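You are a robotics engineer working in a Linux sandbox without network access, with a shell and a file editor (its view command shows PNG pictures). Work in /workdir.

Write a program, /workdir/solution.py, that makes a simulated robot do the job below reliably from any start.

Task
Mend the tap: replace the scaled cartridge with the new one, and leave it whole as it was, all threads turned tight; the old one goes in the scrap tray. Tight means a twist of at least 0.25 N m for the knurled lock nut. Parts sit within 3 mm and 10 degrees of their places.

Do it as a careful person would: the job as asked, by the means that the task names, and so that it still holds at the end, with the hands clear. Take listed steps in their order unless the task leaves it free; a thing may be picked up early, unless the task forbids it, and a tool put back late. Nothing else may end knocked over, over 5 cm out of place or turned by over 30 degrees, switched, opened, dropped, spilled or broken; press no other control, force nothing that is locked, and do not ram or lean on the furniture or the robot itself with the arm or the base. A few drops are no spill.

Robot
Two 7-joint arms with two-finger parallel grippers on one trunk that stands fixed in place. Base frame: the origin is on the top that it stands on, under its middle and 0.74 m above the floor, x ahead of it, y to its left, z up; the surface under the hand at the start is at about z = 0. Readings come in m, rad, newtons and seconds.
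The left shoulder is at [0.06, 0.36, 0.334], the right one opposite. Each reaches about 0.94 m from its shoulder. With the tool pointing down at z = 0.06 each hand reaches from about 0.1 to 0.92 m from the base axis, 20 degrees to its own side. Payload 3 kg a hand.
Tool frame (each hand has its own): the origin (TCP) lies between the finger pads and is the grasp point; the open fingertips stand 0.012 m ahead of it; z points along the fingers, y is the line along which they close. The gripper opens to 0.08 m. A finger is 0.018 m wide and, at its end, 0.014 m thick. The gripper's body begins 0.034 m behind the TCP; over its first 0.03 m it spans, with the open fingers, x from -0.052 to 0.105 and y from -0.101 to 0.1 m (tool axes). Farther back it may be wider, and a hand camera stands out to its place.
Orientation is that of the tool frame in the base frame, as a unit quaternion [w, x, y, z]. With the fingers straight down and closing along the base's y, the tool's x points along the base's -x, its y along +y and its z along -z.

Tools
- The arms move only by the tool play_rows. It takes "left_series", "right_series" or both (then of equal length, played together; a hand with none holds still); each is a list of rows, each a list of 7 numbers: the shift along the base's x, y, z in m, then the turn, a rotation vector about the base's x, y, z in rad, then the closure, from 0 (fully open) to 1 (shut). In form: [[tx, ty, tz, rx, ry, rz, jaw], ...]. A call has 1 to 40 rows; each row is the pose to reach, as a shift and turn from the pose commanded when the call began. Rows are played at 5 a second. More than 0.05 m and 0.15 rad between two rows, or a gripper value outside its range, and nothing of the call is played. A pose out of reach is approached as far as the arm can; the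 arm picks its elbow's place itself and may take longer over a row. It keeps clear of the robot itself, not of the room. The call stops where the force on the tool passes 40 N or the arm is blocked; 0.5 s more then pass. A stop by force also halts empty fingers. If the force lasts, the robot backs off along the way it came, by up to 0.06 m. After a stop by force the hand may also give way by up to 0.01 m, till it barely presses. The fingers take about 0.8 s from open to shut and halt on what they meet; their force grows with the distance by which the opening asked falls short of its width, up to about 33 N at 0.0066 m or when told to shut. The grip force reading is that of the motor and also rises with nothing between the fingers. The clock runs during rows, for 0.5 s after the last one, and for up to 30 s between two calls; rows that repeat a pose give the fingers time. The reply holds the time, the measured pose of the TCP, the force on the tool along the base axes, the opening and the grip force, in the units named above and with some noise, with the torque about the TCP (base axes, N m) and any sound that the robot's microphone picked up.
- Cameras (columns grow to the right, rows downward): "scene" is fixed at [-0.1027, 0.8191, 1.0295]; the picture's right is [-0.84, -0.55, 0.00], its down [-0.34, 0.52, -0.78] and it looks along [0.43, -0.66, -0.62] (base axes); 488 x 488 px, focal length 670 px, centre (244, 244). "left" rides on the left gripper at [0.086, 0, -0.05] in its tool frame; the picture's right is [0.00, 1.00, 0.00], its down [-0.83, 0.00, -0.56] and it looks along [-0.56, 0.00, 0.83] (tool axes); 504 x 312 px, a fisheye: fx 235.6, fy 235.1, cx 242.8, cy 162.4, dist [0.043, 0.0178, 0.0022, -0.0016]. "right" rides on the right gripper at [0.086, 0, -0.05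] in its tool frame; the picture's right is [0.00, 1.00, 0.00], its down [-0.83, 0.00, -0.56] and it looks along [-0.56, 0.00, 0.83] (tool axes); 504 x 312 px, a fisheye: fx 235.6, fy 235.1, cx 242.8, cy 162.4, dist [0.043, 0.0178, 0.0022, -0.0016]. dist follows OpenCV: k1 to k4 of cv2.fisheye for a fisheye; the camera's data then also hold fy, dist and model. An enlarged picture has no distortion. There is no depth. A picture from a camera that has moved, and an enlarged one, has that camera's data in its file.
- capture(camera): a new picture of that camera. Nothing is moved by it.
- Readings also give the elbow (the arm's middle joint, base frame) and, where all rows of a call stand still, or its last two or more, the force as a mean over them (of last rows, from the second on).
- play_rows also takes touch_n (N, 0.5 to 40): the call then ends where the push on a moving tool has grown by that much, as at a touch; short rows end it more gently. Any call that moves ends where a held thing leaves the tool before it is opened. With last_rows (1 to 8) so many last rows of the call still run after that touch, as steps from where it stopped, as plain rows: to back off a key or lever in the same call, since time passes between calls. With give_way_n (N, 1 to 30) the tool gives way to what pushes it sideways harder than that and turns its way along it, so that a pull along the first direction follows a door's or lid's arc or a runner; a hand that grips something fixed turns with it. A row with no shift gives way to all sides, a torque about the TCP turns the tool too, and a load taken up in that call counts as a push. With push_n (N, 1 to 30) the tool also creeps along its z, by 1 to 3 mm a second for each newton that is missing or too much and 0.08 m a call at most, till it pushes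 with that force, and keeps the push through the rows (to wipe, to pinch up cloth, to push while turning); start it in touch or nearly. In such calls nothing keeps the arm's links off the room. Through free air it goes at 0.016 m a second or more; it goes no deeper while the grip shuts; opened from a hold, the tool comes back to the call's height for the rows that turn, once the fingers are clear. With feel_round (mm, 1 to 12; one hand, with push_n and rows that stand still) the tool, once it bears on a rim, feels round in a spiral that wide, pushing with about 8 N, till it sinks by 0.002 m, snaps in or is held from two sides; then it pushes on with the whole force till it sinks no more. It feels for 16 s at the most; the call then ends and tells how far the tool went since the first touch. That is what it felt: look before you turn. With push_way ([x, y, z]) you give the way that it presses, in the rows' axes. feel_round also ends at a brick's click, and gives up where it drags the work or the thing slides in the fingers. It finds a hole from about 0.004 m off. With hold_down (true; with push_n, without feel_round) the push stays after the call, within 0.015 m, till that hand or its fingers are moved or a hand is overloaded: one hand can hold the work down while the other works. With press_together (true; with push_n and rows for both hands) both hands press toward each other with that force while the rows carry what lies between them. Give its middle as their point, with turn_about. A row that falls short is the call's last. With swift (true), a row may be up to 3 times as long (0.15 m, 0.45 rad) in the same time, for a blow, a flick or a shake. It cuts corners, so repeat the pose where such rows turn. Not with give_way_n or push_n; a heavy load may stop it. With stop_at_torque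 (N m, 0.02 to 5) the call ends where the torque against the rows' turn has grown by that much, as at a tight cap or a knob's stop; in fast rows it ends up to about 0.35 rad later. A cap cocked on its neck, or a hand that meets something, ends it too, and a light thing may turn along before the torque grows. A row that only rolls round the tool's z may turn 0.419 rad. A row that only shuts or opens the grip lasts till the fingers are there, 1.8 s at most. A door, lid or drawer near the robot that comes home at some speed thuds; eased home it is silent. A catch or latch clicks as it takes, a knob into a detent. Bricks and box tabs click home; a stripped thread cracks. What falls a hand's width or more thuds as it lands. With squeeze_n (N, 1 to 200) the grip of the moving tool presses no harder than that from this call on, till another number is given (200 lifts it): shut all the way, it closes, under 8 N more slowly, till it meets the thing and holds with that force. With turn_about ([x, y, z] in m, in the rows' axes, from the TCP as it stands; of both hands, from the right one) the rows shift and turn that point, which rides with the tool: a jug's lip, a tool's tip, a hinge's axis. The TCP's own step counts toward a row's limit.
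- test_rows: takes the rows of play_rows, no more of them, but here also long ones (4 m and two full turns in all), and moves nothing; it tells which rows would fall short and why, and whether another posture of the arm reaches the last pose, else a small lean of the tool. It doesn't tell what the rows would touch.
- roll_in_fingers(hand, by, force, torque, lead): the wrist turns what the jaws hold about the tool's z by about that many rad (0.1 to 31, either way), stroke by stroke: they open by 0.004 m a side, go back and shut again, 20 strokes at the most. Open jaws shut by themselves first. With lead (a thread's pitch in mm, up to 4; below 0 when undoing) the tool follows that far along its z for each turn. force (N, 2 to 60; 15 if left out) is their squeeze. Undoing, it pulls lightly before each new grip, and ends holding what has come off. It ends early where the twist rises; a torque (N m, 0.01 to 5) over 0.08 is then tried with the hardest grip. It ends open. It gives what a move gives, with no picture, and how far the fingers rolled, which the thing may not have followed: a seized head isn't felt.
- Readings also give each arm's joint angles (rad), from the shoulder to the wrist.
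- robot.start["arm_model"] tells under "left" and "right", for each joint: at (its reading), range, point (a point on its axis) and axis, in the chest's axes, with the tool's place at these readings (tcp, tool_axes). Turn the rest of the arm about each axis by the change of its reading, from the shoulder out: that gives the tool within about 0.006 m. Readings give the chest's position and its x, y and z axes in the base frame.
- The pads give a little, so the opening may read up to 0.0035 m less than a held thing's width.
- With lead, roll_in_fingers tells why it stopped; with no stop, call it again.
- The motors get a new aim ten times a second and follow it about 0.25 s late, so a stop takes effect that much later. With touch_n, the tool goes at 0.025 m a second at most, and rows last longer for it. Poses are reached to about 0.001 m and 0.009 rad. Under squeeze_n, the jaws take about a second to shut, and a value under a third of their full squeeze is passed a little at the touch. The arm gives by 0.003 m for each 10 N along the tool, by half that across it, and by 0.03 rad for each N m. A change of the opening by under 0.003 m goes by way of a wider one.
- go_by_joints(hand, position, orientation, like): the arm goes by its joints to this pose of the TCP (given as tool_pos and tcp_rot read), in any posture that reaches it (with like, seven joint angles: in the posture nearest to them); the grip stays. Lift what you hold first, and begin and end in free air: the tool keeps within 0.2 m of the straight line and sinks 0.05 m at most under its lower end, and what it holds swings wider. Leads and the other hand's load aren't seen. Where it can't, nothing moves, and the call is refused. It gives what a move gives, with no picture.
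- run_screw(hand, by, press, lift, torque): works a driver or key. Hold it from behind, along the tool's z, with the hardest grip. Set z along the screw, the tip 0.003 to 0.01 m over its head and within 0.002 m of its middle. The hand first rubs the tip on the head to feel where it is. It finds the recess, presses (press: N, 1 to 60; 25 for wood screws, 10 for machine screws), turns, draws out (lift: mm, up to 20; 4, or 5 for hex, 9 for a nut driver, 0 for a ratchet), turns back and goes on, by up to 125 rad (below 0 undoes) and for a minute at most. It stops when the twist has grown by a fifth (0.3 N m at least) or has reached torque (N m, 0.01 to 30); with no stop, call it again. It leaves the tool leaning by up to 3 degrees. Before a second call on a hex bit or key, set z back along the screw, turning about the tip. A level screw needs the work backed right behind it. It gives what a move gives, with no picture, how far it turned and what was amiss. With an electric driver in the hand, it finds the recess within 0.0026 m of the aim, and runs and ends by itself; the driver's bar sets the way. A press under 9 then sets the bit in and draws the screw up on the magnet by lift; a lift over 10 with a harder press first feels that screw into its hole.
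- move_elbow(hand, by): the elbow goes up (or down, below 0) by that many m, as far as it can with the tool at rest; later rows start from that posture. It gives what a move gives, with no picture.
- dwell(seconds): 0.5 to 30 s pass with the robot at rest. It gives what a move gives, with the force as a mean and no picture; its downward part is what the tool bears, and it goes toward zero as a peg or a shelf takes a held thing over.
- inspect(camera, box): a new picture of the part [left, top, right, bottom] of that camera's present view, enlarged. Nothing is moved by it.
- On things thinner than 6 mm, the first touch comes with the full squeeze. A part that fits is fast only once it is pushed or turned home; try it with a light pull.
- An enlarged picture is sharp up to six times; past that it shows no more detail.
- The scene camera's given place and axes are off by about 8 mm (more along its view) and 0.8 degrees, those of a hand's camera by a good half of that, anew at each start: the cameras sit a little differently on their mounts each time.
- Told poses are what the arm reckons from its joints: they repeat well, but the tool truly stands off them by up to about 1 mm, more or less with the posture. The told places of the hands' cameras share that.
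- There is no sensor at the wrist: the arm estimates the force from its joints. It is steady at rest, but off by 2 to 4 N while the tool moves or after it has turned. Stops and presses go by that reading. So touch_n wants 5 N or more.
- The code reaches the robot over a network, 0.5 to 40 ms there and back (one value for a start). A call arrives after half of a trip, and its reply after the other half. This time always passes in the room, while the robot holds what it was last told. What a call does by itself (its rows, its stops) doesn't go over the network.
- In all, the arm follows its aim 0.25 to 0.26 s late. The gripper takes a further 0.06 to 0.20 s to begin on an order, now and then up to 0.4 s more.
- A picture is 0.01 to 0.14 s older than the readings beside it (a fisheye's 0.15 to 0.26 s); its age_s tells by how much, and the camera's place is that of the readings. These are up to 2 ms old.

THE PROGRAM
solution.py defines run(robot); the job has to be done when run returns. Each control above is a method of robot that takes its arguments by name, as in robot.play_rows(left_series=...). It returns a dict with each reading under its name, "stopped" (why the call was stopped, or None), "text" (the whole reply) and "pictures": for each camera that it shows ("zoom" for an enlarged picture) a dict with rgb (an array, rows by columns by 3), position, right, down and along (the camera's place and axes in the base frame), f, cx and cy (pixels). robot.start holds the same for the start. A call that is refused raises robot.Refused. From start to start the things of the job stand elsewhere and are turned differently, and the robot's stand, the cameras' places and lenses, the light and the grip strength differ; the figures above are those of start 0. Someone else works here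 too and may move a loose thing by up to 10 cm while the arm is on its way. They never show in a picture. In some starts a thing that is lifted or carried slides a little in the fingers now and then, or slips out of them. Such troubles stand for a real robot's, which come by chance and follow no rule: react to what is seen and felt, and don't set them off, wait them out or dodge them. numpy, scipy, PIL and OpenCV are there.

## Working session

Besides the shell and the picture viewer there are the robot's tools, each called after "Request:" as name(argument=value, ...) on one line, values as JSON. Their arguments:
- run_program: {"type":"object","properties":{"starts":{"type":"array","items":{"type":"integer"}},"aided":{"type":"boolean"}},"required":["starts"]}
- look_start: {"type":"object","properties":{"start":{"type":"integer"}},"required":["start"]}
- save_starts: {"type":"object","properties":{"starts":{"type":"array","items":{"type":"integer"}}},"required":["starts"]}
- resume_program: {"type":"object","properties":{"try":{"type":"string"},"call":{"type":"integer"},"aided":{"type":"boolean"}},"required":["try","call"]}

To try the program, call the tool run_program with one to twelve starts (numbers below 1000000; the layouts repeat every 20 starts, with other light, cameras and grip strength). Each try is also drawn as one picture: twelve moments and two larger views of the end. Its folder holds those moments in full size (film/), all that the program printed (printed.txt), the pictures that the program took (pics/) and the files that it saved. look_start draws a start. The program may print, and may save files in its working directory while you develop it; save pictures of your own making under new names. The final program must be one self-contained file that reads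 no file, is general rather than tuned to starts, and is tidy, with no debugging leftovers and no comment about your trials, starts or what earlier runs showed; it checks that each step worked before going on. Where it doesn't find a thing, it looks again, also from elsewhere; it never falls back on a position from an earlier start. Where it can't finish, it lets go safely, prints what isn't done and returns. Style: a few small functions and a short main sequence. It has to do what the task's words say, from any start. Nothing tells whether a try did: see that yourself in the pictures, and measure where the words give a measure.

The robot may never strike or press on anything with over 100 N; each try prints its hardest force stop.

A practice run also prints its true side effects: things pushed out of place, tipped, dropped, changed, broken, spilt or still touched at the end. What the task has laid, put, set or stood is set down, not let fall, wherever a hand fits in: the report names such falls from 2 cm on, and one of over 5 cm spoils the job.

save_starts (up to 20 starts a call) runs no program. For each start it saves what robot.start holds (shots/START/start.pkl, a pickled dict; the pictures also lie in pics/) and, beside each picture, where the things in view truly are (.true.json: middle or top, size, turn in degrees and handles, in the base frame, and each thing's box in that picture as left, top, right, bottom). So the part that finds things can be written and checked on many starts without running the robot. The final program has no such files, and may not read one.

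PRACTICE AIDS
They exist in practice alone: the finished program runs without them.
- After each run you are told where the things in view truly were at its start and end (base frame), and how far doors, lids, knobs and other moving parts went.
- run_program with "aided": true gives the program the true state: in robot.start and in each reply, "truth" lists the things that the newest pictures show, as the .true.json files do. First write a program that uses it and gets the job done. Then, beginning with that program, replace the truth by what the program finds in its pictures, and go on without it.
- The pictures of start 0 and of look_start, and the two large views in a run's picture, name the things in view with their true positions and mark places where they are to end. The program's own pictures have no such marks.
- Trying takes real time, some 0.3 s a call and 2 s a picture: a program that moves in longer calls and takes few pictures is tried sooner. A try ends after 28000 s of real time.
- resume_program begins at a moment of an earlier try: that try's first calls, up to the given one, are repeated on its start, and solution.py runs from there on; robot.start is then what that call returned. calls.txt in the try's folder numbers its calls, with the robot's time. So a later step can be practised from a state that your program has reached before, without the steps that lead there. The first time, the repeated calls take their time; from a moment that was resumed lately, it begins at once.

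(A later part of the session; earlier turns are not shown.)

View /tmp/m.png

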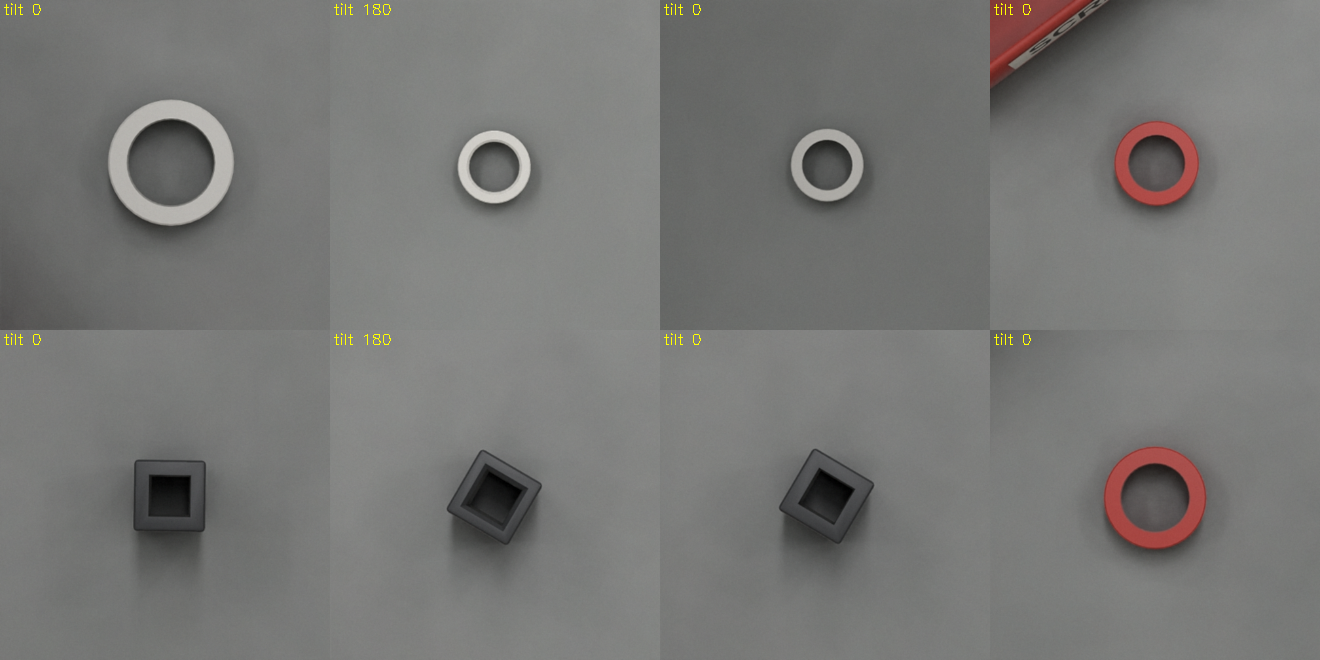

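```bash
cd /workdir && cp /tmp/src_057/*.py src/ && md5sum solution.py /tmp/solution_057.py && wc -l solution.py && sed -n 1,420p solution.py
```

```text
ff9de03c17abcb8489d45bba47a96906  solution.py
ff9de03c17abcb8489d45bba47a96906  /tmp/solution_057.py
1206 solution.py
"""Replace the cartridge of a basin tap: strip the tap, swap the cartridge, build the tap up again.

Poses are 4 x 4 matrices in the base frame, in metres. A thing's own frame has its origin under
its foot, z up its axis and -x toward its spout, handle or lug. Shapes are given in millimetres.
"""
from contextlib import suppress
from dataclasses import dataclass
from itertools import islice

import cv2
import numpy as np
from scipy import ndimage
from scipy.optimize import least_squares
from scipy.spatial import cKDTree
from scipy.spatial.transform import Rotation

MM = 0.001
X, Y, Z = np.eye(3)
inv, norm = np.linalg.inv, np.linalg.norm


class Failed(Exception):
    """A step did not work."""


# ---------------------------------------------------------------------------------- geometry

def frame(place=(0, 0, 0), yaw=0.0, pitch=0.0, roll=0.0):
    pose = np.eye(4)
    if yaw or pitch or roll:
        pose[:3, :3] = Rotation.from_euler('ZYX', [yaw, pitch, roll]).as_matrix()
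    pose[:3, 3] = place
    return pose


def moved(pose, points):
    return np.asarray(points) @ pose[:3, :3].T + pose[:3, 3]


def raised(pose, height):
    return frame(height * Z) @ pose


def no_lower(pose, height):
    return raised(pose, max(height - pose[2, 3], 0))


def backed(pose, distance):
    return pose @ frame(distance * Z)


def count_like(pose, others):
    return sum(norm((pose - other) * (1, 1, 1, 10)) < 0.4 for other in others)


def wrap(angle, period=2 * np.pi):
    return (angle + period / 2) % period - period / 2


def yaw_of(pose):
    return np.arctan2(pose[..., 1, 0], pose[..., 0, 0])


def tilt_of(pose):
    return np.arccos(np.clip(pose[..., 2, 2], -1, 1))


def grid(*axes):
    return np.stack(np.meshgrid(*axes, indexing='ij'), -1).reshape(-1, len(axes))


class Solid:
    """An upright body of one colour with a profile of (radius, height) from foot to top.

    It is round, or, if `longer` is given, a block whose half length exceeds its half width by that much.
    edges: points on its edges, each with its direction and the normals of the faces that meet there.
    """

    def __init__(self, colour, *profile, at=(0, 0), longer=None):
        self.colour, self.round = colour, longer is None
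        profile, centre, extra = np.array(profile) * MM, np.r_[at, 0] * MM, (longer or 0) * MM * X
        self.radius = profile[:, 0].max()
        self.foot, self.top = centre + profile[profile[:, 0] == self.radius][[0, -1], 1:] * Z
        self.axis = np.linspace(self.foot, self.top, 2 + min(12, int(norm(self.top - self.foot) / (2 * MM))))[1:-1]
        index = np.arange(32)
        turn = index * np.pi / 16 if self.round else index // 8 * np.pi / 2
        out = np.c_[np.cos(turn), np.sin(turn), 0 * turn]
        along = np.cross(Z, out)
        rim = out if self.round else out + along * (index[:, None] % 8 - 3.5) / 4
        faces = [dz * out - dr * Z for dr, dz in [(1, 0), *np.diff(profile, axis=0), (-1, 0)]]
        edges = [np.stack([centre + (r + extra) * rim + z * Z, along, *faces[i:i + 2]], 1)
                 for i, (r, z) in enumerate(profile)]
        edges += [[(p + (n + d) * (self.radius + extra), Z, n, d) for n, d in zip(out[::8], along[::8])]
                  for p in self.axis if not self.round]
        self.edges = np.float32(np.concatenate(edges).transpose(1, 2, 0)).copy()
        self.skin = np.vstack([self.edges[0].T, *(p + (self.radius + extra) * rim for p in self.axis[1::3])])

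    def outline(self, eyes):
        """For each eye: edge points, their directions, and which of them face it. Points are columns here."""
        points, directions, *normals = self.edges
        yield points, directions, np.any([eyes @ normal > (points * normal).sum(0) for normal in normals], 0)
        if self.round:
            x, y, _ = (eyes - self.foot).T
            ratio = self.radius / np.maximum(np.hypot(x, y), self.radius)
            turns = np.arctan2(y, x) + np.outer((-1, 1), np.arccos(ratio))
            flanks = self.radius * np.dstack([np.cos(turns), np.sin(turns), 0 * turns])[..., None] + self.axis.T
            yield np.float32(np.dstack(flanks)), np.float32(Z[:, None]), ratio[:, None] < 1

    def hides(self, points, eyes):
        """Whether this cylinder stands between these points (columns) and each eye."""
        x, y, z = np.moveaxis(points - np.float32(self.foot[:, None]), -2, 0)
        dx, dy, dz = np.moveaxis(eyes[..., None] - points + 1e-9, -2, 0)
        one, other = -z / dz, (float(self.top[2] - self.foot[2]) - z) / dz
        enter, leave = np.maximum(np.minimum(one, other), 0), np.maximum(one, other)
        nearest = np.clip(-(x * dx + y * dy) / (dx * dx + dy * dy), enter, leave)
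        return (leave > 1e-3) & ((x + nearest * dx) ** 2 + (y + nearest * dy) ** 2 < (0.98 * self.radius) ** 2)


@dataclass
class Hold:
    """Where a part is gripped, in mm: how high on its axis, with the TCP how far back, and how wide it is there."""
    height: float
    back: float
    width: float
    on: str = 'round'       # the fingers bear on something 'round', on two 'flats' or on the two 'ends'

    @property
    def opening(self):
        return min(self.width + 14, 80) * MM


@dataclass(eq=False)
class Thing:
    name: str
    solids: list
    holds: list = ()
    seat: float = 0.0       # height of its foot in the finished tap
    alike: int = 1          # at how many turns round its axis it looks the same (0: at all)
    pose: np.ndarray = None
    seen: bool = False      # whether it was seen at that pose

    def __post_init__(self):
        self.tried = []     # the hand's poses in which gripping it has failed
        self.skin = np.vstack([solid.skin for solid in self.solids])
        self.boxes = np.array([(solid.skin.min(0), solid.skin.max(0)) for solid in self.solids])
        self.box = np.array([self.skin.min(0), self.skin.max(0)])
        self.middle = self.box.mean(0)
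        self.radius = norm(self.skin - self.middle, axis=1).max()

    def middles(self, poses):
        return poses[..., :3, :3] @ self.middle + poses[..., :3, 3]

    def flipped(self, pose):
        return pose @ frame(2 * self.middle * Z, roll=np.pi)

    @property
    def place(self):
        return self.middles(self.pose)


def cartridge(name, body, neck, stem):
    solids = [Solid(body, (13.7, 0), (14.9, 1.2), (14.9, 31.7)),
              Solid(neck, (3, 16), (3, 30), at=(-16.3, 0), longer=-1.5),
              Solid(neck, (10, 32), (10, 53.7), (9, 54.8)),
              Solid(stem, (3.85, 55), (3.85, 72.6), longer=0)]
    holds = [Hold(65, 3.5, 7.5, 'flats'), Hold(47, 5, 20), Hold(69, 8, 7.5, 'flats'), Hold(8, 7, 29.5),
             Hold(36.3, 4, 72.4, 'ends')]
    return Thing(name, solids, holds, 0.066)


OLD = cartridge('scaled cartridge', 'brown', 'brown', 'brown')
NEW = cartridge('new cartridge', 'blue', 'grey', 'brass')
WASHER = Thing('thrust ring', [Solid('grey', (11.4, 0), (14.9, 0), (14.9, 7.7), (10.4, 8))],
               [Hold(4, 9.5, 29.2), Hold(4, 14, 7.8, 'ends')], 0.098, 0)
NUT = Thing('knurled lock nut', [Solid('brass', (19, 0), (21, 0), (22, 1), (22, 31.8), (21, 32.8), (10.9, 32.9))],
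            [Hold(26, 5, 43.3), Hold(10, 5, 43.3), Hold(16.5, 21, 32.7, 'ends')], 0.077, 0)
RING = Thing('heat limit ring', [Solid('red', (11.4, 0), (15.4, 0), (15.4, 8.4), (10.4, 8.9))],
             [Hold(4.5, 9.2, 30.3), Hold(4.5, 14, 8.7, 'ends')], 0.110, 0)
DOME = Thing('dome cover', [Solid('grey', (23, 0), (25.4, 0), (25.4, 43), (23.6, 48.8), (12.4, 51.4))],
             [Hold(33, 3, 50.6), Hold(14, 4, 50.6), Hold(25.5, 22, 51, 'ends')], 0.074, 0)
ADAPTER = Thing('stem adapter', [Solid('black', (5.5, 0), (7.35, 0), (7.35, 21.4), (4.3, 21.8), longer=0)],
                [Hold(14, 5, 14.4, 'flats'), Hold(14, 8, 14.4, 'flats'), Hold(11, 7, 21.6, 'ends')], 0.121, 4)
LEVER = Thing('tap lever', [Solid('grey', (20, 0), (20, 22.4), (18, 24.4)), Solid('grey', (8.3, 0), longer=0),
                            Solid('grey', (8.7, 18.5), (8.7, 22), at=(-45.5, 0), longer=17.8),
                            Solid('red', (2.3, 24.6), at=(-8, 5)), Solid('blue', (2.3, 24.6), at=(-8, -5))],
              [Hold(11, 3.5, 39.8), Hold(6, 5, 39.8), Hold(12.2, 17, 24.2, 'ends')], 0.1284)
TRAY = Thing('scrap tray', [Solid('red', (49, 0), (50, 29.5), (47.5, 29.5), longer=15)], alike=2)
TAP = Thing('tap', [Solid('blue', (7, 12), at=(96, -21), longer=2), Solid('red', (7, 12), at=(96, 21), longer=2),
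                    Solid('grey', (45, 0), (45, 16), longer=-5), Solid('grey', (25.4, 16), (25.4, 74)),
                    *(Solid('grey', (10, 4), at=(0, y), longer=1) for y in (-54, 54)),
                    *(Solid(None, (7, 14), at=(66, y), longer=18) for y in (-15, 15)),
                    Solid(None, (18, 88)), Solid(None, (10, 52), at=(-65, 0), longer=30),
                    Solid(None, (9, 33), at=(-95, 0))])
SPOUT = moved(frame((-0.025, 0, 0.047), 0, -1.46), Solid(None, *((11.3, z) for z in range(0, 81, 5))).skin)
TAP.skin = np.vstack([TAP.skin, SPOUT])
ROOM = Thing('robot and clutter',
             [Solid(None, (52, 0), (52, 60), at=(15, 0)), Solid(None, (27, 85), (27, 107), longer=46),
              *(Solid(None, (18, z), (18, z + 150)) for z in (107, 257, 407)),
              *(Solid(None, (r, z), (r, z + 240), at=(60, y)) for r, z in ((100, 0), (140, 250)) for y in (-360, 360))],
             pose=frame())
STACK = [WASHER, NUT, RING, DOME, ADAPTER, LEVER]       # what sits on the cartridge, from the bottom up
REVERSIBLE = [WASHER, RING, ADAPTER, TRAY]              # what has the same edges either way up
PARTS = [OLD, NEW, *STACK]
THINGS = [ROOM, TAP, TRAY, *PARTS]
DOTS = np.array([[-9, 5, 152.6], [-9, -5, 152.6]]) * MM  # the lever's red and blue dot, in the tap's frame
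TRAY_FLOOR = 4 * MM
THREAD_PITCH, THREAD_TURNS = 1.5 * MM, 3


# ------------------------------------------------------------------------------------ vision

BINS = 12
SLIDE = (1, 1, 0, 0, 0, 1)      # which of x, y, z and the turns about them a fit may change
UPRIGHT = (1, 1, 1, 0, 0, 1)
ANYHOW = (1, 1, 1, 1, 1, 1)
STANDING = Rotation.from_euler('Z', grid(range(0, 360, 5)), degrees=True).as_matrix()
FALLEN = Rotation.from_euler('ZYZ', grid(range(0, 360, 10), (90, 90, 180), range(0, 360, 45)), degrees=True).as_matrix()
random = np.random.default_rng(0)
TUMBLED = Rotation.random(3000, random).as_matrix()


class View:
    """A picture with its camera's pose, its colour masks and its edges, sorted by direction."""

    def __init__(self, picture, pose, white, distance):
        self.pose, self.f, self.scale = pose, float(picture['f']), picture['f'] / distance
        self.centre = np.array([picture['cx'], picture['cy']]) - 0.5
        blur = np.clip(self.scale * 0.3 * MM, 0.7, 1.5)
        self.rgb = cv2.GaussianBlur(np.float32(picture['rgb'] / white), (0, 0), blur)
        r, g, b = (self.rgb + 0.02).transpose(2, 0, 1)
        grey = (r < 1.25 * b) & (b < 1.25 * r)
        self.masks = dict(red=(r > 1.4 * g) & (r * b > g * g), brass=(g > 1.3 * b) & (r > g), blue=b > 1.3 * r,
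                          brown=(r > 1.2 * b) & (r < 1.6 * g), grey=grey, black=grey & (g < 1))
        dx, dy = (cv2.Sobel(1000 * np.log(self.rgb + 0.3), -1, *order) for order in ((1, 0), (0, 1)))
        slope = dx + 1j * dy
        slope = np.take_along_axis(slope, abs(slope).argmax(2)[..., None], 2)
        noise = np.percentile(abs(slope), 30) + 2
        ridge = cv2.Canny(np.int16(dx), np.int16(dy), 2.5 * noise, 5 * noise, L2gradient=True) > 0
        strength = abs(slope[ridge]) / (abs(slope[ridge]) + 5 * noise)
        off = wrap(np.angle(1j * slope[ridge]) - np.arange(BINS) * np.pi / BINS, np.pi)
        self.edges, self.maps = np.zeros((*ridge.shape, BINS), np.uint8), {}
        self.edges[ridge] = 100 * strength * np.clip(1.4 - abs(off) / 0.35, 0, 1)

    def pixels(self, points):
        seen = moved(inv(self.pose), points)
        return self.centre + self.f * seen[..., :2] / seen[..., 2:]

    def rub_out(self, thing):
        """Remove the edges that the blocks of this thing account for."""
        for solid in (solid for solid in thing.solids if not solid.round):
            points, directions = solid.edges[:2].transpose(0, 2, 1)
            half = directions * np.ptp(points, axis=0) / 14
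            for ends in self.pixels(moved(thing.pose, np.stack([points - half, points + half], 1))):
                off = wrap(np.arctan2(*(ends[1] - ends[0])[::-1]) - np.arange(BINS) * np.pi / BINS, np.pi)
                stroke = cv2.line(np.zeros(self.rgb.shape[:2]), *ends.astype(int), 1, int(3 * MM * self.scale) + 1)
                self.edges[stroke > 0] *= abs(off) > 0.6

    def edges_on(self, colour):
        return self.edges * cv2.dilate(np.uint8(self.masks[colour]), np.ones((7, 7)))[..., None]

    def evidence(self, colour, tolerance, points, directions):
        """How much more strongly (up to 1) than by chance an edge of this colour runs this way near each point."""
        size = 2 * round(tolerance * self.scale / 2) + 1
        stride = 1 + size // 5
        if (colour, size) not in self.maps:
            near = cv2.dilate(self.edges_on(colour), np.ones((max(size, 3),) * 2), borderType=cv2.BORDER_REPLICATE)
            chance = cv2.blur(near, (8 * size + 1,) * 2) // 2
            near = np.int8((cv2.blur(near, (size + 2,) * 2) - chance)[::stride, ::stride])
            near[[0, -1]] = near[:, [0, -1]] = 0
            self.maps[colour, size] = near
        pixels = [(float(centre) + self.f * point) / stride for centre, point in zip(self.centre, points)]
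        bins = np.int16(directions * (BINS / np.pi) + BINS + 0.5) % BINS
        return at_pixels(self.maps[colour, size], *pixels, bins) / 100


def at_pixels(image, columns, rows, *rest):
    rows, columns = (np.clip(index + 0.5, 0, size - 1).astype(int) for index, size in zip((rows, columns), image.shape))
    return image[rows, columns, *rest]


def match(thing, poses, views, tolerance):
    """For each pose: the mean strength of the pictures' edges along the thing's visible edges."""
    if len(poses) > 200:
        return np.concatenate([match(thing, some, views, tolerance) for some in np.array_split(poses, 2)])
    total, count = np.zeros(len(poses)), np.full(len(poses), 10.0 * len(views))
    for view in views:
        turn, shift = np.dsplit(np.float32(inv(view.pose)[:3] @ poses), [3])
        eyes = -(turn * shift).sum(1)
        for solid in (solid for solid in thing.solids if solid.colour):
            for points, directions, visible in solid.outline(eyes):
                for other in thing.solids:
                    if other is not solid and other.round and len(other.axis):
                        visible = visible & ~other.hides(points, eyes)
                (x, y, z), (dx, dy, dz) = (turn @ points + shift).swapaxes(0, 1), (turn @ directions).swapaxes(0, 1)
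                dx, dy = dx - x / z * dz, dy - y / z * dz
                weight = visible * np.minimum(1, 2 * np.sqrt(dx * dx + dy * dy))
                total += np.vecdot(weight, view.evidence(solid.colour, tolerance, (x / z, y / z), np.arctan2(dy, dx)))
                count += weight.sum(1)
    return total / count


def fit(thing, guesses, views, free, tolerance=4 * MM):
    """Climb from the best guesses, in ever smaller random steps, to the pose that matches best; with its score."""
    poses, finest = np.reshape(guesses, (-1, 4, 4)), max(0.25 * MM, 1 / views[0].scale)
    if not len(poses):
        return frame(), 0.0
    scores = match(thing, poses, views, tolerance)
    poses = np.resize(poses[np.argsort(-scores)], (min(40, max(8, len(poses))), 4, 4))
    for step, keep in zip(np.geomspace(tolerance, finest / 3, 16), np.geomspace(len(poses), 2, 16)):
        jolts = random.normal(0, step / 2, (len(poses), 10 * sum(free), 6)) * free
        jolts[:, 0] = 0
        tries = poses.repeat(jolts.shape[1], 0)
        shifts, turns = jolts.reshape(-1, 2, 3).transpose(1, 0, 2)
        if not thing.alike:
            turns = turns - tries[:, :3, 2] * np.vecdot(turns, tries[:, :3, 2])[:, None]
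        middles = thing.middles(tries)
        tries[:, :3, :3] = Rotation.from_rotvec(turns * 1.5 / thing.radius).as_matrix() @ tries[:, :3, :3]
        tries[:, :3, 3] = middles + shifts - tries[:, :3, :3] @ thing.middle
        level = finest * 2 ** np.ceil(np.log2(max(step / finest, 1)) - 0.3)
        scores = match(thing, tries, views, level).reshape(len(poses), -1)
        best = tries.reshape(len(poses), -1, 4, 4)[np.arange(len(poses)), scores.argmax(1)]
        poses = best[np.argsort(-scores.max(1))[:round(keep)]]
    return poses[0], scores.max()


def guesses(thing, views, centre, span, turns, supports=None):
    """Poses with these turns that put the thing's first solid where the views show edges of its colour.

    They rest on the table or, if points of other things are given as supports, on or against those.
    """
    solid, anchor, size = thing.solids[0], thing.boxes[0].mean(0), norm(np.ptp(thing.boxes[0], axis=0))
    across = np.arange(-span, span, 4 * MM)
    heights = anchor[2:] if supports is None else np.arange(0.008, 0.18, 5 * MM)
    places = grid(centre[0] + across, centre[1] + across, heights)
    chance = np.ones(len(places))
    for view in views:
        window = int(size * view.scale)
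        edges = cv2.blur(np.float32(view.edges_on(solid.colour).max(2) > 50), (window, window)) * window / 2
        edges[[0, -1]] = edges[:, [0, -1]] = 0
        chance *= np.clip(at_pixels(edges, *view.pixels(places).T), 1e-3, 1) ** 3
    places = places[random.choice(len(places), 200000, p=chance / chance.sum())]
    which = random.integers(len(turns), size=len(places))
    depth = -(turns[:, 2] @ (thing.skin - anchor).T).min(1)[which]
    if supports is None:
        places[:, 2] = depth
    else:
        to_support, _ = cKDTree(supports).query(places, distance_upper_bound=size)
        borne = (places[:, 2] > depth - 3 * MM) & (to_support < size / 2)
        places, which = places[borne], which[borne]
    poses = np.tile(np.eye(4), (min(len(places), 12000), 1, 1))
    poses[:, :3, :3] = turns[which[:len(poses)]]
    poses[:, :3, 3] = places[:len(poses)] - poses[:, :3, :3] @ anchor
    return poses


def find_dots(view, expected):
    """Pixels of the lever's red and blue dot, which may be pale with glare."""
    red, blue = view.pixels(expected)
    r, g, b = view.rgb.transpose(2, 0, 1)
    radius, tints, offsets = 2.6 * MM * view.scale, (r - g, b - r), np.outer((0.5, -0.5), red - blue)
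    spots = [cv2.GaussianBlur(ndimage.white_tophat(tint, int(2.5 * radius)), (0, 0), radius / 2) for tint in tints]
    pairs = np.min([ndimage.shift(spot, -offset[::-1], order=0) for spot, offset in zip(spots, offsets)], 0)
    pixels = grid(*map(np.arange, r.shape))[:, ::-1]
    near = norm(pixels - (red + blue) / 2, axis=1) < 0.025 * view.scale
    dots = pixels[np.argmax(pairs.ravel() * near)] + offsets
    for dot, tint in 2 * list(zip(dots, map(np.ravel, tints))):
        away = norm(pixels - dot, axis=1) / radius
        inside, around = np.median(tint[away < 0.4]), np.median(tint[(away > 1.3) & (away < 1.7)])
        share = np.clip(((tint - around) / (inside - around + 1e-9) - 0.3) / 0.4, 1e-9, 1)
        dot[:] = np.average(pixels, 0, share * (away < 1.6))
    return dots


def find_clutter(views):
    """Points on the large things at the back of the table, and on all that was not seen to be bare.

    Right behind the tap they are taken to slope away, as the leaflet does; elsewhere to stand steep.
    """
    xs, ys, zs = np.arange(0, 0.95, 0.01), np.arange(-0.7, 0.7, 0.01), np.arange(0, 0.28, 0.018)
    cells = grid(xs, ys, [0]).reshape(len(xs), len(ys), 3)
    covered = np.ones(cells.shape[:2], bool)
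    for view in views:
        r, g, b = cv2.blur(view.rgb, (5, 5)).transpose(2, 0, 1)
        smooth = ~ndimage.binary_dilation(view.edges.max(2) > 52, iterations=3)
        regions, _ = ndimage.label(smooth & (r < 1.05 * b) & (b < 1.15 * r) & (g > 0.5))
        regions[[0, -1]] = regions[:, [0, -1]] = 0
        covered &= at_pixels(regions, *view.pixels(cells).T).T != np.bincount(regions[regions > 0]).argmax()
    large = ndimage.binary_dilation(ndimage.grey_opening(covered, 17), iterations=5, mask=covered)
    large &= xs[:, None] > 0.25
    layers = ndimage.maximum_filter(large.cumsum(0), (1, 9)) + len(zs) * (norm(cells - TAP.place, axis=2) > 0.31)
    filled = np.arange(len(zs)) < (large * layers)[..., None]
    return grid(xs, ys, zs)[np.ravel(filled & ~ndimage.binary_erosion(filled))]


# -------------------------------------------------------------------------------------- hand

# A hand's pose is that of its TCP, unturned when the fingers point down and the camera is toward -x.
TOOL = frame(pitch=np.pi)
CAMERA = frame((-0.086, 0, 0.05), np.pi / 2, 0, np.pi - 0.5973)
STRAIGHT_DOWN = 0.6             # the pitch at which the camera looks straight down
SWING = 2.6                     # how far the wrist turns to either side of its middle
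SHUT, OPEN = 0.0, 0.08
LIGHT, FIRM = 20, 200           # limits to the squeeze, in newtons
BODY = MM * np.array([[(-22, -101, 34), (22, 101, 105)], [(-106, -15, 48), (-22, 15, 90)],
                      [(22, -18, 47), (52, 18, 82)], [(-50, -50, 105), (50, 50, 260)]])
WRIST, WRIST_ROOM = 0.26 * Z, 0.11  # a ball round the wrist's joints, to be kept off all that isn't the robot
FINGER = MM * np.array([[(-9, 0, -12), (9, 16, 10)], [(-11, 0, 10), (11, 28, 34)]])


class Hand:
    def __init__(self, robot, side):
        self.robot, self.side, self.reply, self.at_rest = robot, side, robot.start, None
        self.sign = 1 if side == 'left' else -1
        self.shoulder = np.array([0.06, 0.36 * self.sign])
        self.lens = robot.start['pictures'][side]
        self.camera, self.white, self.opening = CAMERA, None, OPEN
        self.load = self.hold = self.grasp = None   # what it holds, where, and its pose in that part's frame

    def read(self, name):
        return np.array(self.reply[f'{self.side}_{name}'])
```

```bash
cd /workdir && sed -n 420,820p solution.py
```

```text
        return np.array(self.reply[f'{self.side}_{name}'])

    @property
    def pose(self):
        tool = frame(self.read('tool_pos'))
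        tool[:3, :3] = Rotation.from_quat(self.read('tcp_rot'), scalar_first=True).as_matrix()
        return tool @ TOOL

    def reach(self, place):
        return norm(place[..., :2] - self.shoulder, axis=-1)

    def stretch(self, poses):
        """How far the wrist is from the shoulder."""
        axis = poses[..., :3, 2]
        flange = poses[..., :3, 3] + 0.207 * axis - (*self.shoulder, 0.334)
        return np.hypot(np.vecdot(flange, axis), norm(np.cross(flange, axis), axis=-1) - 0.088)

    def bearing(self, pose):
        return np.arctan2(pose[..., 1, 3] - self.shoulder[1], pose[..., 0, 3] - self.shoulder[0])

    def middle_yaw(self, pose):
        """The yaw at which the wrist stands in the middle of its range."""
        return self.bearing(pose) - self.sign * np.pi / 4

    def coordinates(self, pose):
        yaw, pitch, roll = Rotation.from_matrix(pose[:3, :3]).as_euler('ZYX')
        yaw = self.middle_yaw(pose) + wrap(yaw - self.middle_yaw(pose))
        return np.array([self.reach(pose[:3, 3]), self.bearing(pose), pose[2, 3], yaw, pitch, roll])

    def path(self, poses, step, turn):
        """Closely spaced poses that lead through these, in arcs round the shoulder."""
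        points = [self.coordinates(poses[0])]
        for goal in map(self.coordinates, poses[1:]):
            way = goal - points[-1]
            way[1] *= max(goal[0], points[-1][0])
            count = int(max(norm(way[:3]) / step, abs(way[3:]).sum() / turn))
            points += list(np.linspace(points[-1], goal, count + 2)[1:])
        return [frame((*self.shoulder + reach * np.array([np.cos(bearing), np.sin(bearing)]), z), *angles)
                for reach, bearing, z, *angles in points]

    def rows(self, path):
        rows = [np.zeros(7)]
        for pose in path[1:]:
            turn = Rotation.from_matrix(pose[:3, :3] @ path[0][:3, :3].T).as_rotvec()
            other_way = turn * (1 - 2 * np.pi / max(norm(turn), 1e-9))
            turn = other_way if norm(turn - rows[-1][3:6]) > np.pi else turn
            rows.append(np.r_[(pose - path[0])[:3, 3], turn, 1 - self.opening / OPEN])
        return {f'{self.side}_series': np.array(rows[1:]).tolist()}

    def play(self, path, **options):
        """Whether the whole path was played."""
        for first in range(0, len(path) - 1, 40):
            self.reply = self.robot.play_rows(**self.rows(path[first:first + 41]), **options)
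            if self.reply['stopped']:
                return False
        return True

    def go(self, *goals, step=0.04, turn=0.13, **options):
        return self.play(self.path([self.pose, *goals], step, turn), **options)

    def can_reach(self, *goals):
        return 'short' not in self.robot.test_rows(**self.rows(self.path([self.pose, *goals], 0.5, 1.0)))['text']

    def go_exactly(self, goal):
        for _ in range(3):
            if norm((goal - self.pose)[:3, 3]) > 0.25 * MM:
                self.go(goal, step=0.01)
        if norm((goal - self.pose)[:3, 3]) > 2.5 * MM:
            raise Failed('the hand did not get to its place')

    def grip(self, opening, squeeze=FIRM):
        self.opening = min(opening, OPEN)
        self.play([self.pose] * 2, squeeze_n=squeeze)

    def spans(self, hold):
        return abs(self.read('width') - hold.width * MM) < 2 * MM

    def close_on(self, hold, squeeze=FIRM):
        self.grip(SHUT, squeeze)
        if not self.spans(hold):
            raise Failed('the fingers did not close on it')

    def rest(self):
        if self.reply is not self.at_rest:
            self.reply = self.at_rest = self.robot.dwell(seconds=0.5)

    def look(self, point, radius):
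        """An enlarged view of what lies within radius of the point, once the arm has settled."""
        self.rest()
        pose, lens = self.pose @ self.camera, self.lens
        seen = moved(inv(pose), point)
        matrix = np.array([[lens['f'], 0, lens['cx']], [0, lens['fy'], lens['cy']], [0, 0, 1]])
        pixel = cv2.fisheye.distortPoints(seen[None, None, :2] / seen[2], matrix, np.array(lens['dist'])).ravel()
        size = np.array(lens['rgb'].shape[1::-1])
        half = int(np.clip(lens['f'] * np.arctan(radius / norm(seen)), size[0] / 12, size[1] / 2))
        pixel = np.clip(pixel, half, size - half).astype(int)
        box = np.r_[pixel - half, pixel + half].tolist()
        picture = self.robot.inspect(camera=self.side, box=box)['pictures']['zoom']
        if self.white is None:
            self.white = np.median(picture['rgb'], (0, 1))
        return View(picture, pose, self.white, seen[2])


# ---------------------------------------------------------------------------------- planning

LOW = 0.16          # a height at which a hand and its load clear the loose parts, wherever they are
HIGH = 0.42         # a height at which they clear everything on the table


def obstacles(ignored=None):
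    return np.vstack([moved(thing.pose, thing.skin) for thing in THINGS if thing is not ignored])


def hand_boxes(*openings):
    """Boxes round the hand, with the fingers anywhere between these openings."""
    finger = FINGER + np.outer((min(openings), max(openings)), Y / 2)
    return np.vstack([BODY, finger, finger * (1, -1, 1)])


def gaps(boxes, points):
    """How far each point is from the boxes, each of which is given by two opposite corners."""
    return (abs(points[..., None, :] - boxes.mean(1)) - np.ptp(boxes, axis=1) / 2).max(-1).min(-1)


def gap(boxes, pose, points):
    """How far, up to 15 mm, the nearest point is from the boxes at this pose."""
    columns = inv(pose)[:3, :3] @ points.T + inv(pose)[:3, 3:]
    low, high = boxes.min((0, 1))[:, None] - 15 * MM, boxes.max((0, 1))[:, None] + 15 * MM
    return gaps(boxes, columns.T[((low < columns) & (columns < high)).all(0)]).min(initial=15 * MM)


def headroom(boxes, poses):
    """How high above the table the boxes are at these poses."""
    up = poses[..., 2, :3]
    return poses[..., 2, 3] + (up @ boxes.mean(1).T - abs(up) @ np.ptp(boxes, axis=1).T / 2).min(-1)


def intrusion(hand, pose, points):
    """How far the table and these points reach into a margin round the hand and its load."""
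    bodies = [(hand_boxes(hand.opening), pose)]
    if hand.load:
        bodies.append((hand.load.box[None], pose @ inv(hand.grasp)))
    return max(0, 12 * MM - min(min(gap(boxes, at, points), headroom(boxes, at)) for boxes, at in bodies))


def over_tap(pose):
    return frame((TAP.pose - pose)[:3, 3] * (1, 1, 0)) @ pose


def routes(start, goal):
    """Ways up and across to above the goal, from low to high: turning on the way, or else over the tap."""
    for height in [*np.arange(min(LOW, max(start[2, 3], goal[2, 3])), HIGH, 0.02), HIGH]:
        first, last = no_lower(start, height), no_lower(goal, height)
        yield first, last
        yield first, over_tap(first), over_tap(last), last


def travel(hand, goal):
    """Go to the goal by the first clear route, or else by the least obstructed one."""
    points, best, least = obstacles(hand.load), None, np.inf
    for route in routes(hand.pose, goal):
        cost = norm([intrusion(hand, pose, points) for pose in hand.path(route, 0.02, 0.2)], 4)
        if cost < least:
            best, least = route, cost - 1 * MM
        if least < 0:
            break
    if not hand.go(*best, goal, step=0.025 if hand.load else 0.04):
        raise Failed(hand.reply['stopped'])


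def straighten(hand):
    """The elbow wanders aside as the arm works, till joints meet their ends: set it upright, high over the tap."""
    if abs(hand.read('joint angles')[2]) > 0.45:
        goal = frame(TAP.pose[:3, 3] + HIGH * Z)
        turn = float(-hand.sign * hand.bearing(goal))
        hand.go(no_lower(hand.pose, HIGH), goal)
        with suppress(hand.robot.Refused):
            hand.reply = hand.robot.go_by_joints(hand=hand.side, position=goal[:3, 3].tolist(),
                                                 orientation=[0, 0, 1, 0], like=[turn, 0, 0, 2, 0, 1.15, turn])


def grasps(part):
    """The ways to hold the part as it lies, each as a cost, a hold and the hand's pose in the part's frame."""
    for rank, hold in enumerate(part.holds):
        boxes, spins = hand_boxes((hold.width + 4) * MM), range(0, 360, 90 if hold.on == 'flats' else 15)
        turns = grid(spins, [0], (-90, 90)) if hold.on == 'ends' else grid(spins, range(-180, 180, 10), [0])
        for centre in (frame(hold.height * MM * Z, *turn) for turn in np.radians(turns)):
            lean = tilt_of(part.pose @ centre)
            for aside in (-7, -4, 0, 4, 7) if lean < 1.1 else ():
                grasp = centre @ frame((aside * MM, 0, hold.back * MM))
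                if gap(boxes, grasp, part.skin) > 1 * MM:
                    cost = rank + lean + aside ** 2 / 32 + 0.1 * abs(grasp[0, 1]) * bool(part.alike)
                    yield cost + count_like(part.pose @ grasp, part.tried) / 2, hold, grasp


def strain(hand, boxes, poses):
    """How awkward these poses are: infinitely so where the arm's joints or the table don't allow them."""
    possible = (abs(wrap(yaw_of(poses) - hand.middle_yaw(poses))) < SWING) & (abs(hand.stretch(poses) - 0.445) < 0.25)
    possible &= (tilt_of(poses) < 1.3) & (headroom(boxes, poses) > 1 * MM)
    return np.where(possible, tilt_of(poses) ** 2 + 0.03 * abs(yaw_of(poses)), np.inf)


def cramp(boxes, pose, points):
    """A cost for how near the boxes get to the points as they come into this pose, from above or from behind."""
    if norm(points[points[:, 0] > 0.21] - moved(pose, WRIST), axis=1).min() < WRIST_ROOM:
        return np.inf
    room = np.inf
    for up, back in MM * np.array([(0, 0), (8, 0), (20, 0), (40, 0), (0, 20), (0, 50), (40, 50)]):
        room = min(room, gap(boxes, raised(backed(pose, back), up), points))
        if room < 0:
            return np.inf
    return np.interp(room / MM, (0, 3, 8), (2, 0.15, 0))


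def ranked(hand, part, targets, ways):
    """These ways to hold the part, the most promising first, each with its cost for each of the targets.

    Targets are preferred that are upright (else with their top toward the robot), low, and like the first.
    """
    dislike = (4 + 0.3 * targets[:, 0, 2]) * tilt_of(targets) ** 2 + 50 * part.middles(targets)[:, 2]
    dislike += 0.06 * norm(targets - targets[0], axis=(1, 2))
    options = []
    for cost, hold, grasp in ways:
        boxes = hand_boxes(hold.width * MM, hold.opening)
        cost += strain(hand, boxes, part.pose @ grasp)
        if cost < np.inf:
            options.append((cost + dislike + strain(hand, boxes, targets @ grasp), boxes, hold, grasp))
    return sorted(options, key=lambda option: option[0].min())


def plan(hand, part, targets, ways):
    """The least awkward way to hold the part, and target to take it to, that leaves the hand room at both ends."""
    def allowed(pose):
        if len(refused) > 30 or count_like(pose, refused):
            return False
        here, entry = no_lower(hand.pose, LOW), no_lower(backed(pose, 0.05), LOW)
        possible = hand.can_reach(here, over_tap(here), over_tap(entry), entry, backed(pose, 0.05), pose)
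        if not possible:
            refused.append(pose)
        return possible

    points, refused, best, least = obstacles(part), [], None, np.inf
    for costs, boxes, hold, grasp in ranked(hand, part, np.array(targets), ways):
        if costs.min() >= least:
            break
        start = part.pose @ grasp
        costs += cramp(boxes, start, points)
        for index in (index for index in costs.argsort()[:24] if costs[index] < least):
            end = targets[index] @ grasp
            cost = costs[index] + cramp(boxes, end, points)
            if cost < least and allowed(start) and allowed(end):
                best, least = (hold, grasp, targets[index]), cost - 0.03
    return best


def turned(pose, count=12):
    """The pose as it is, and then turned farther and farther round its own axis."""
    return [pose @ frame(yaw=turn) for turn in sorted(wrap(np.arange(count) * 2 * np.pi / count), key=abs)]


def distance_across(points, places):
    return cKDTree(points[:, :2]).query(places[..., :2])[0]


def free_spot(hand, part):
    """A spot of the table that is near the tap, easy to reach and leaves the hand room."""
    spots = grid(np.arange(0.2, 0.51, 0.02), np.arange(-0.44, 0.45, 0.02), [0])
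    points = np.vstack([obstacles(part), moved(TRAY.pose, OLD.skin)])
    room = distance_across(points, spots) - norm(part.skin[:, :2], axis=1).max()
    stretch = abs(hand.reach(spots) - 0.53)
    wanted = 0.07 if is_upright(part) else 0.12
    lacks = wanted - room, (0.15 - distance_across(ROOM.skin, spots)) / 2, 2 * (stretch - 0.19)
    cost = 400 * (np.maximum(lacks, 0) ** 2).sum(0) + stretch + norm(spots - TAP.pose[:3, 3], axis=1)
    for spot in spots[cost.argsort()]:
        if gap(BODY, frame(spot + 0.012 * Z), points) > 0.012:
            return spot
    raise Failed('there is no room on the table')


def parking_places(hand, part):
    """Upright poses at a free spot; for a fallen part also those from which it drops upright, and lying ones."""
    poses = turned(frame(free_spot(hand, part), yaw_of(part.pose)))
    if not is_upright(part):
        rights_itself = 0.65 * np.arctan2(part.solids[0].radius, part.middle[2])
        tips = [tip for tilt in (rights_itself, 1.57, 1.75, np.pi) for tip in turned(frame(pitch=tilt), 24)]
        poses += [pose @ raised(tip, -moved(tip, part.skin)[:, 2].min()) for pose in poses for tip in tips]
    return poses


def tray_places(hand):
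    spots = moved(TRAY.pose, grid(np.arange(-30, 31, 5) * MM, np.arange(-20, 21, 5) * MM, [TRAY_FLOOR]))
    merit = np.minimum(distance_across(obstacles(OLD), spots), 0.035) - 0.1 * norm(spots - TRAY.place, axis=1)
    merit += np.minimum(hand.reach(spots), 0.32) + np.minimum(distance_across(ROOM.skin, spots), 0.07)
    return turned(frame(spots[merit.argmax()]))


def seat_of(part):
    return raised(TAP.pose, part.seat)


def seats(part):
    """The ways in which the part may rest on the tap: the nut also sits loose on its thread."""
    rises = [0, THREAD_TURNS * THREAD_PITCH] if part is NUT else [0]
    return [pose for rise in rises for pose in turned(raised(seat_of(part), rise), part.alike or 1)]


def is_on_tap(part):
    return norm((part.pose - TAP.pose)[:2, 3]) < 0.02 and part.place[2] > 0.07


def is_upright(part):
    return tilt_of(part.pose) < 0.2


# ----------------------------------------------------------------------------------- finding

GLIMPSED = 0.13     # the least score for a partly hidden thing right where it should be
LIKELY = 0.2        # the least score of a match that is believed
CERTAIN = 0.27      # the score at which a search ends


def best_of(fits):
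    return max(fits, key=lambda pose_and_score: pose_and_score[1])


def withdraw(hand):
    hand.go(no_lower(hand.pose, HIGH), frame((0.33, 0.62 * hand.sign, HIGH)))


def set_tap(pose):
    TAP.pose, TAP.seen = pose, True
    for part in (OLD, *STACK):
        part.pose, part.seen = seat_of(part), True


def survey(hands):
    """Find the tap, the tray, the new cartridge and the clutter roughly, from high up."""
    views, found = [], {TAP: [], TRAY: [], NEW: []}
    for x in (0.42, 0.35, 0.28):
        for hand in hands:
            for y in (0.26, 0.05):
                hand.go(frame((x, y * hand.sign, HIGH), 0, STRAIGHT_DOWN))
                view = hand.look(moved(hand.pose @ CAMERA, 0.41 * Z), 0.33)
                views.append(view)
                for thing, fits in found.items():
                    poses = guesses(thing, [view], view.pose[:3, 3], 0.35, STANDING)
                    fits.append(fit(thing, poses, [view], SLIDE, 8 * MM))
            withdraw(hand)
        best = {thing: best_of(fits) for thing, fits in found.items()}
        if min(score for _, score in best.values()) > LIKELY:
            set_tap(best[TAP][0])
            TRAY.pose, NEW.pose = best[TRAY][0], best[NEW][0]
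            ROOM.skin = np.vstack([ROOM.skin, find_clutter(views)])
            return
    raise Failed('the tap, the tray and the new cartridge were not all found')


def calibrate(hand):
    """Sight the lever's two dots from many sides to learn the tap's exact pose and how the camera sits on the hand."""
    def misses(unknown):
        camera, dots = CAMERA @ frame(unknown[4:7], *unknown[7:]), moved(frame(unknown[:3], unknown[3]), DOTS)
        seen = np.array([moved(inv(pose @ camera), dots) for pose in poses])
        priors = np.r_[0.3 * unknown[2], 0.03 * unknown[4:7], 0.01 * unknown[7:]]
        return np.r_[np.ravel(seen[..., :2] - seen[..., 2:] * rays), priors] / MM

    poses, rays, start = [], [], np.r_[TAP.pose[:3, 3], yaw_of(TAP.pose), np.zeros(6)]
    for x, y, z, turn, pitch in [(0, 0, 0.3, 0, 0), (0, 0, 0.2, 0, 0), (0, 0, 0.2, 1, 0), (0, 0, 0.2, 2, 0),
                                 (0, 0, 0.18, 1.6, 0), (0, 0.05, 0.19, 0, 0), (0, -0.05, 0.19, 0, 0),
                                 (0.05, 0, 0.19, 0, 0), (0, 0, 0.19, 0, 0.4), (0, 0, 0.17, 0, 0)]:
        hand.go(frame(TAP.pose[:3, 3] + (x, y, z), -hand.sign * turn * np.pi / 2, pitch))
        dots = moved(TAP.pose, DOTS)
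        view = hand.look(dots.mean(0), 0.03 if poses else 0.05)
        poses.append(hand.pose)
        rays.append((find_dots(view, dots) - view.centre) / view.f)
        rough = least_squares(misses, start, x_scale=MM, loss='soft_l1', f_scale=0.2)
        solved = least_squares(misses, rough.x, x_scale=MM, loss='cauchy', f_scale=0.3)
        set_tap(frame((*solved.x[:2], 0), solved.x[3]))
    if np.median(abs(solved.fun)) > 0.3:
        raise Failed('the dots on the lever were not seen clearly')
    hand.camera = CAMERA @ frame(solved.x[4:7], *solved.x[7:])


def hover(hand, eye, pitch=STRAIGHT_DOWN):
    """Bring the camera to this place, or as near to it as the arm's reach and the things below allow."""
    straighten(hand)
    hand.opening, points = OPEN, obstacles()
    goal = frame((np.clip(eye[0], 0.12, TAP.pose[0, 3] + 0.1), *eye[1:]), 0, pitch) @ frame(-CAMERA[:3, 3])
    reach = hand.reach(goal[:3, 3])
    goal[:2, 3] = hand.shoulder + (goal[:2, 3] - hand.shoulder) * np.clip(reach, 0.3, 0.66) / reach
    shifts = grid([0], hand.sign * np.arange(0, 0.11, 0.05), np.arange(0, max(HIGH - goal[2, 3], 0) + 0.02, 0.02))
    goals = [frame(shift) @ goal for shift in shifts]
    travel(hand, min(goals, key=lambda pose: sum(intrusion(hand, raised(pose, z), points) for z in (0, -0.03))))


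def confirm(hand, thing):
    """Look whether the thing is about where it should be; correct its pose and return by how much."""
    view = hand.look(thing.place, thing.radius + 0.015)
    pose, score = fit(thing, thing.pose, [view], SLIDE)
    shift = norm((pose - thing.pose)[:3, 3])
    thing.seen = score > (GLIMPSED if shift < 1.2 * MM else LIKELY)
    if thing.seen:
```

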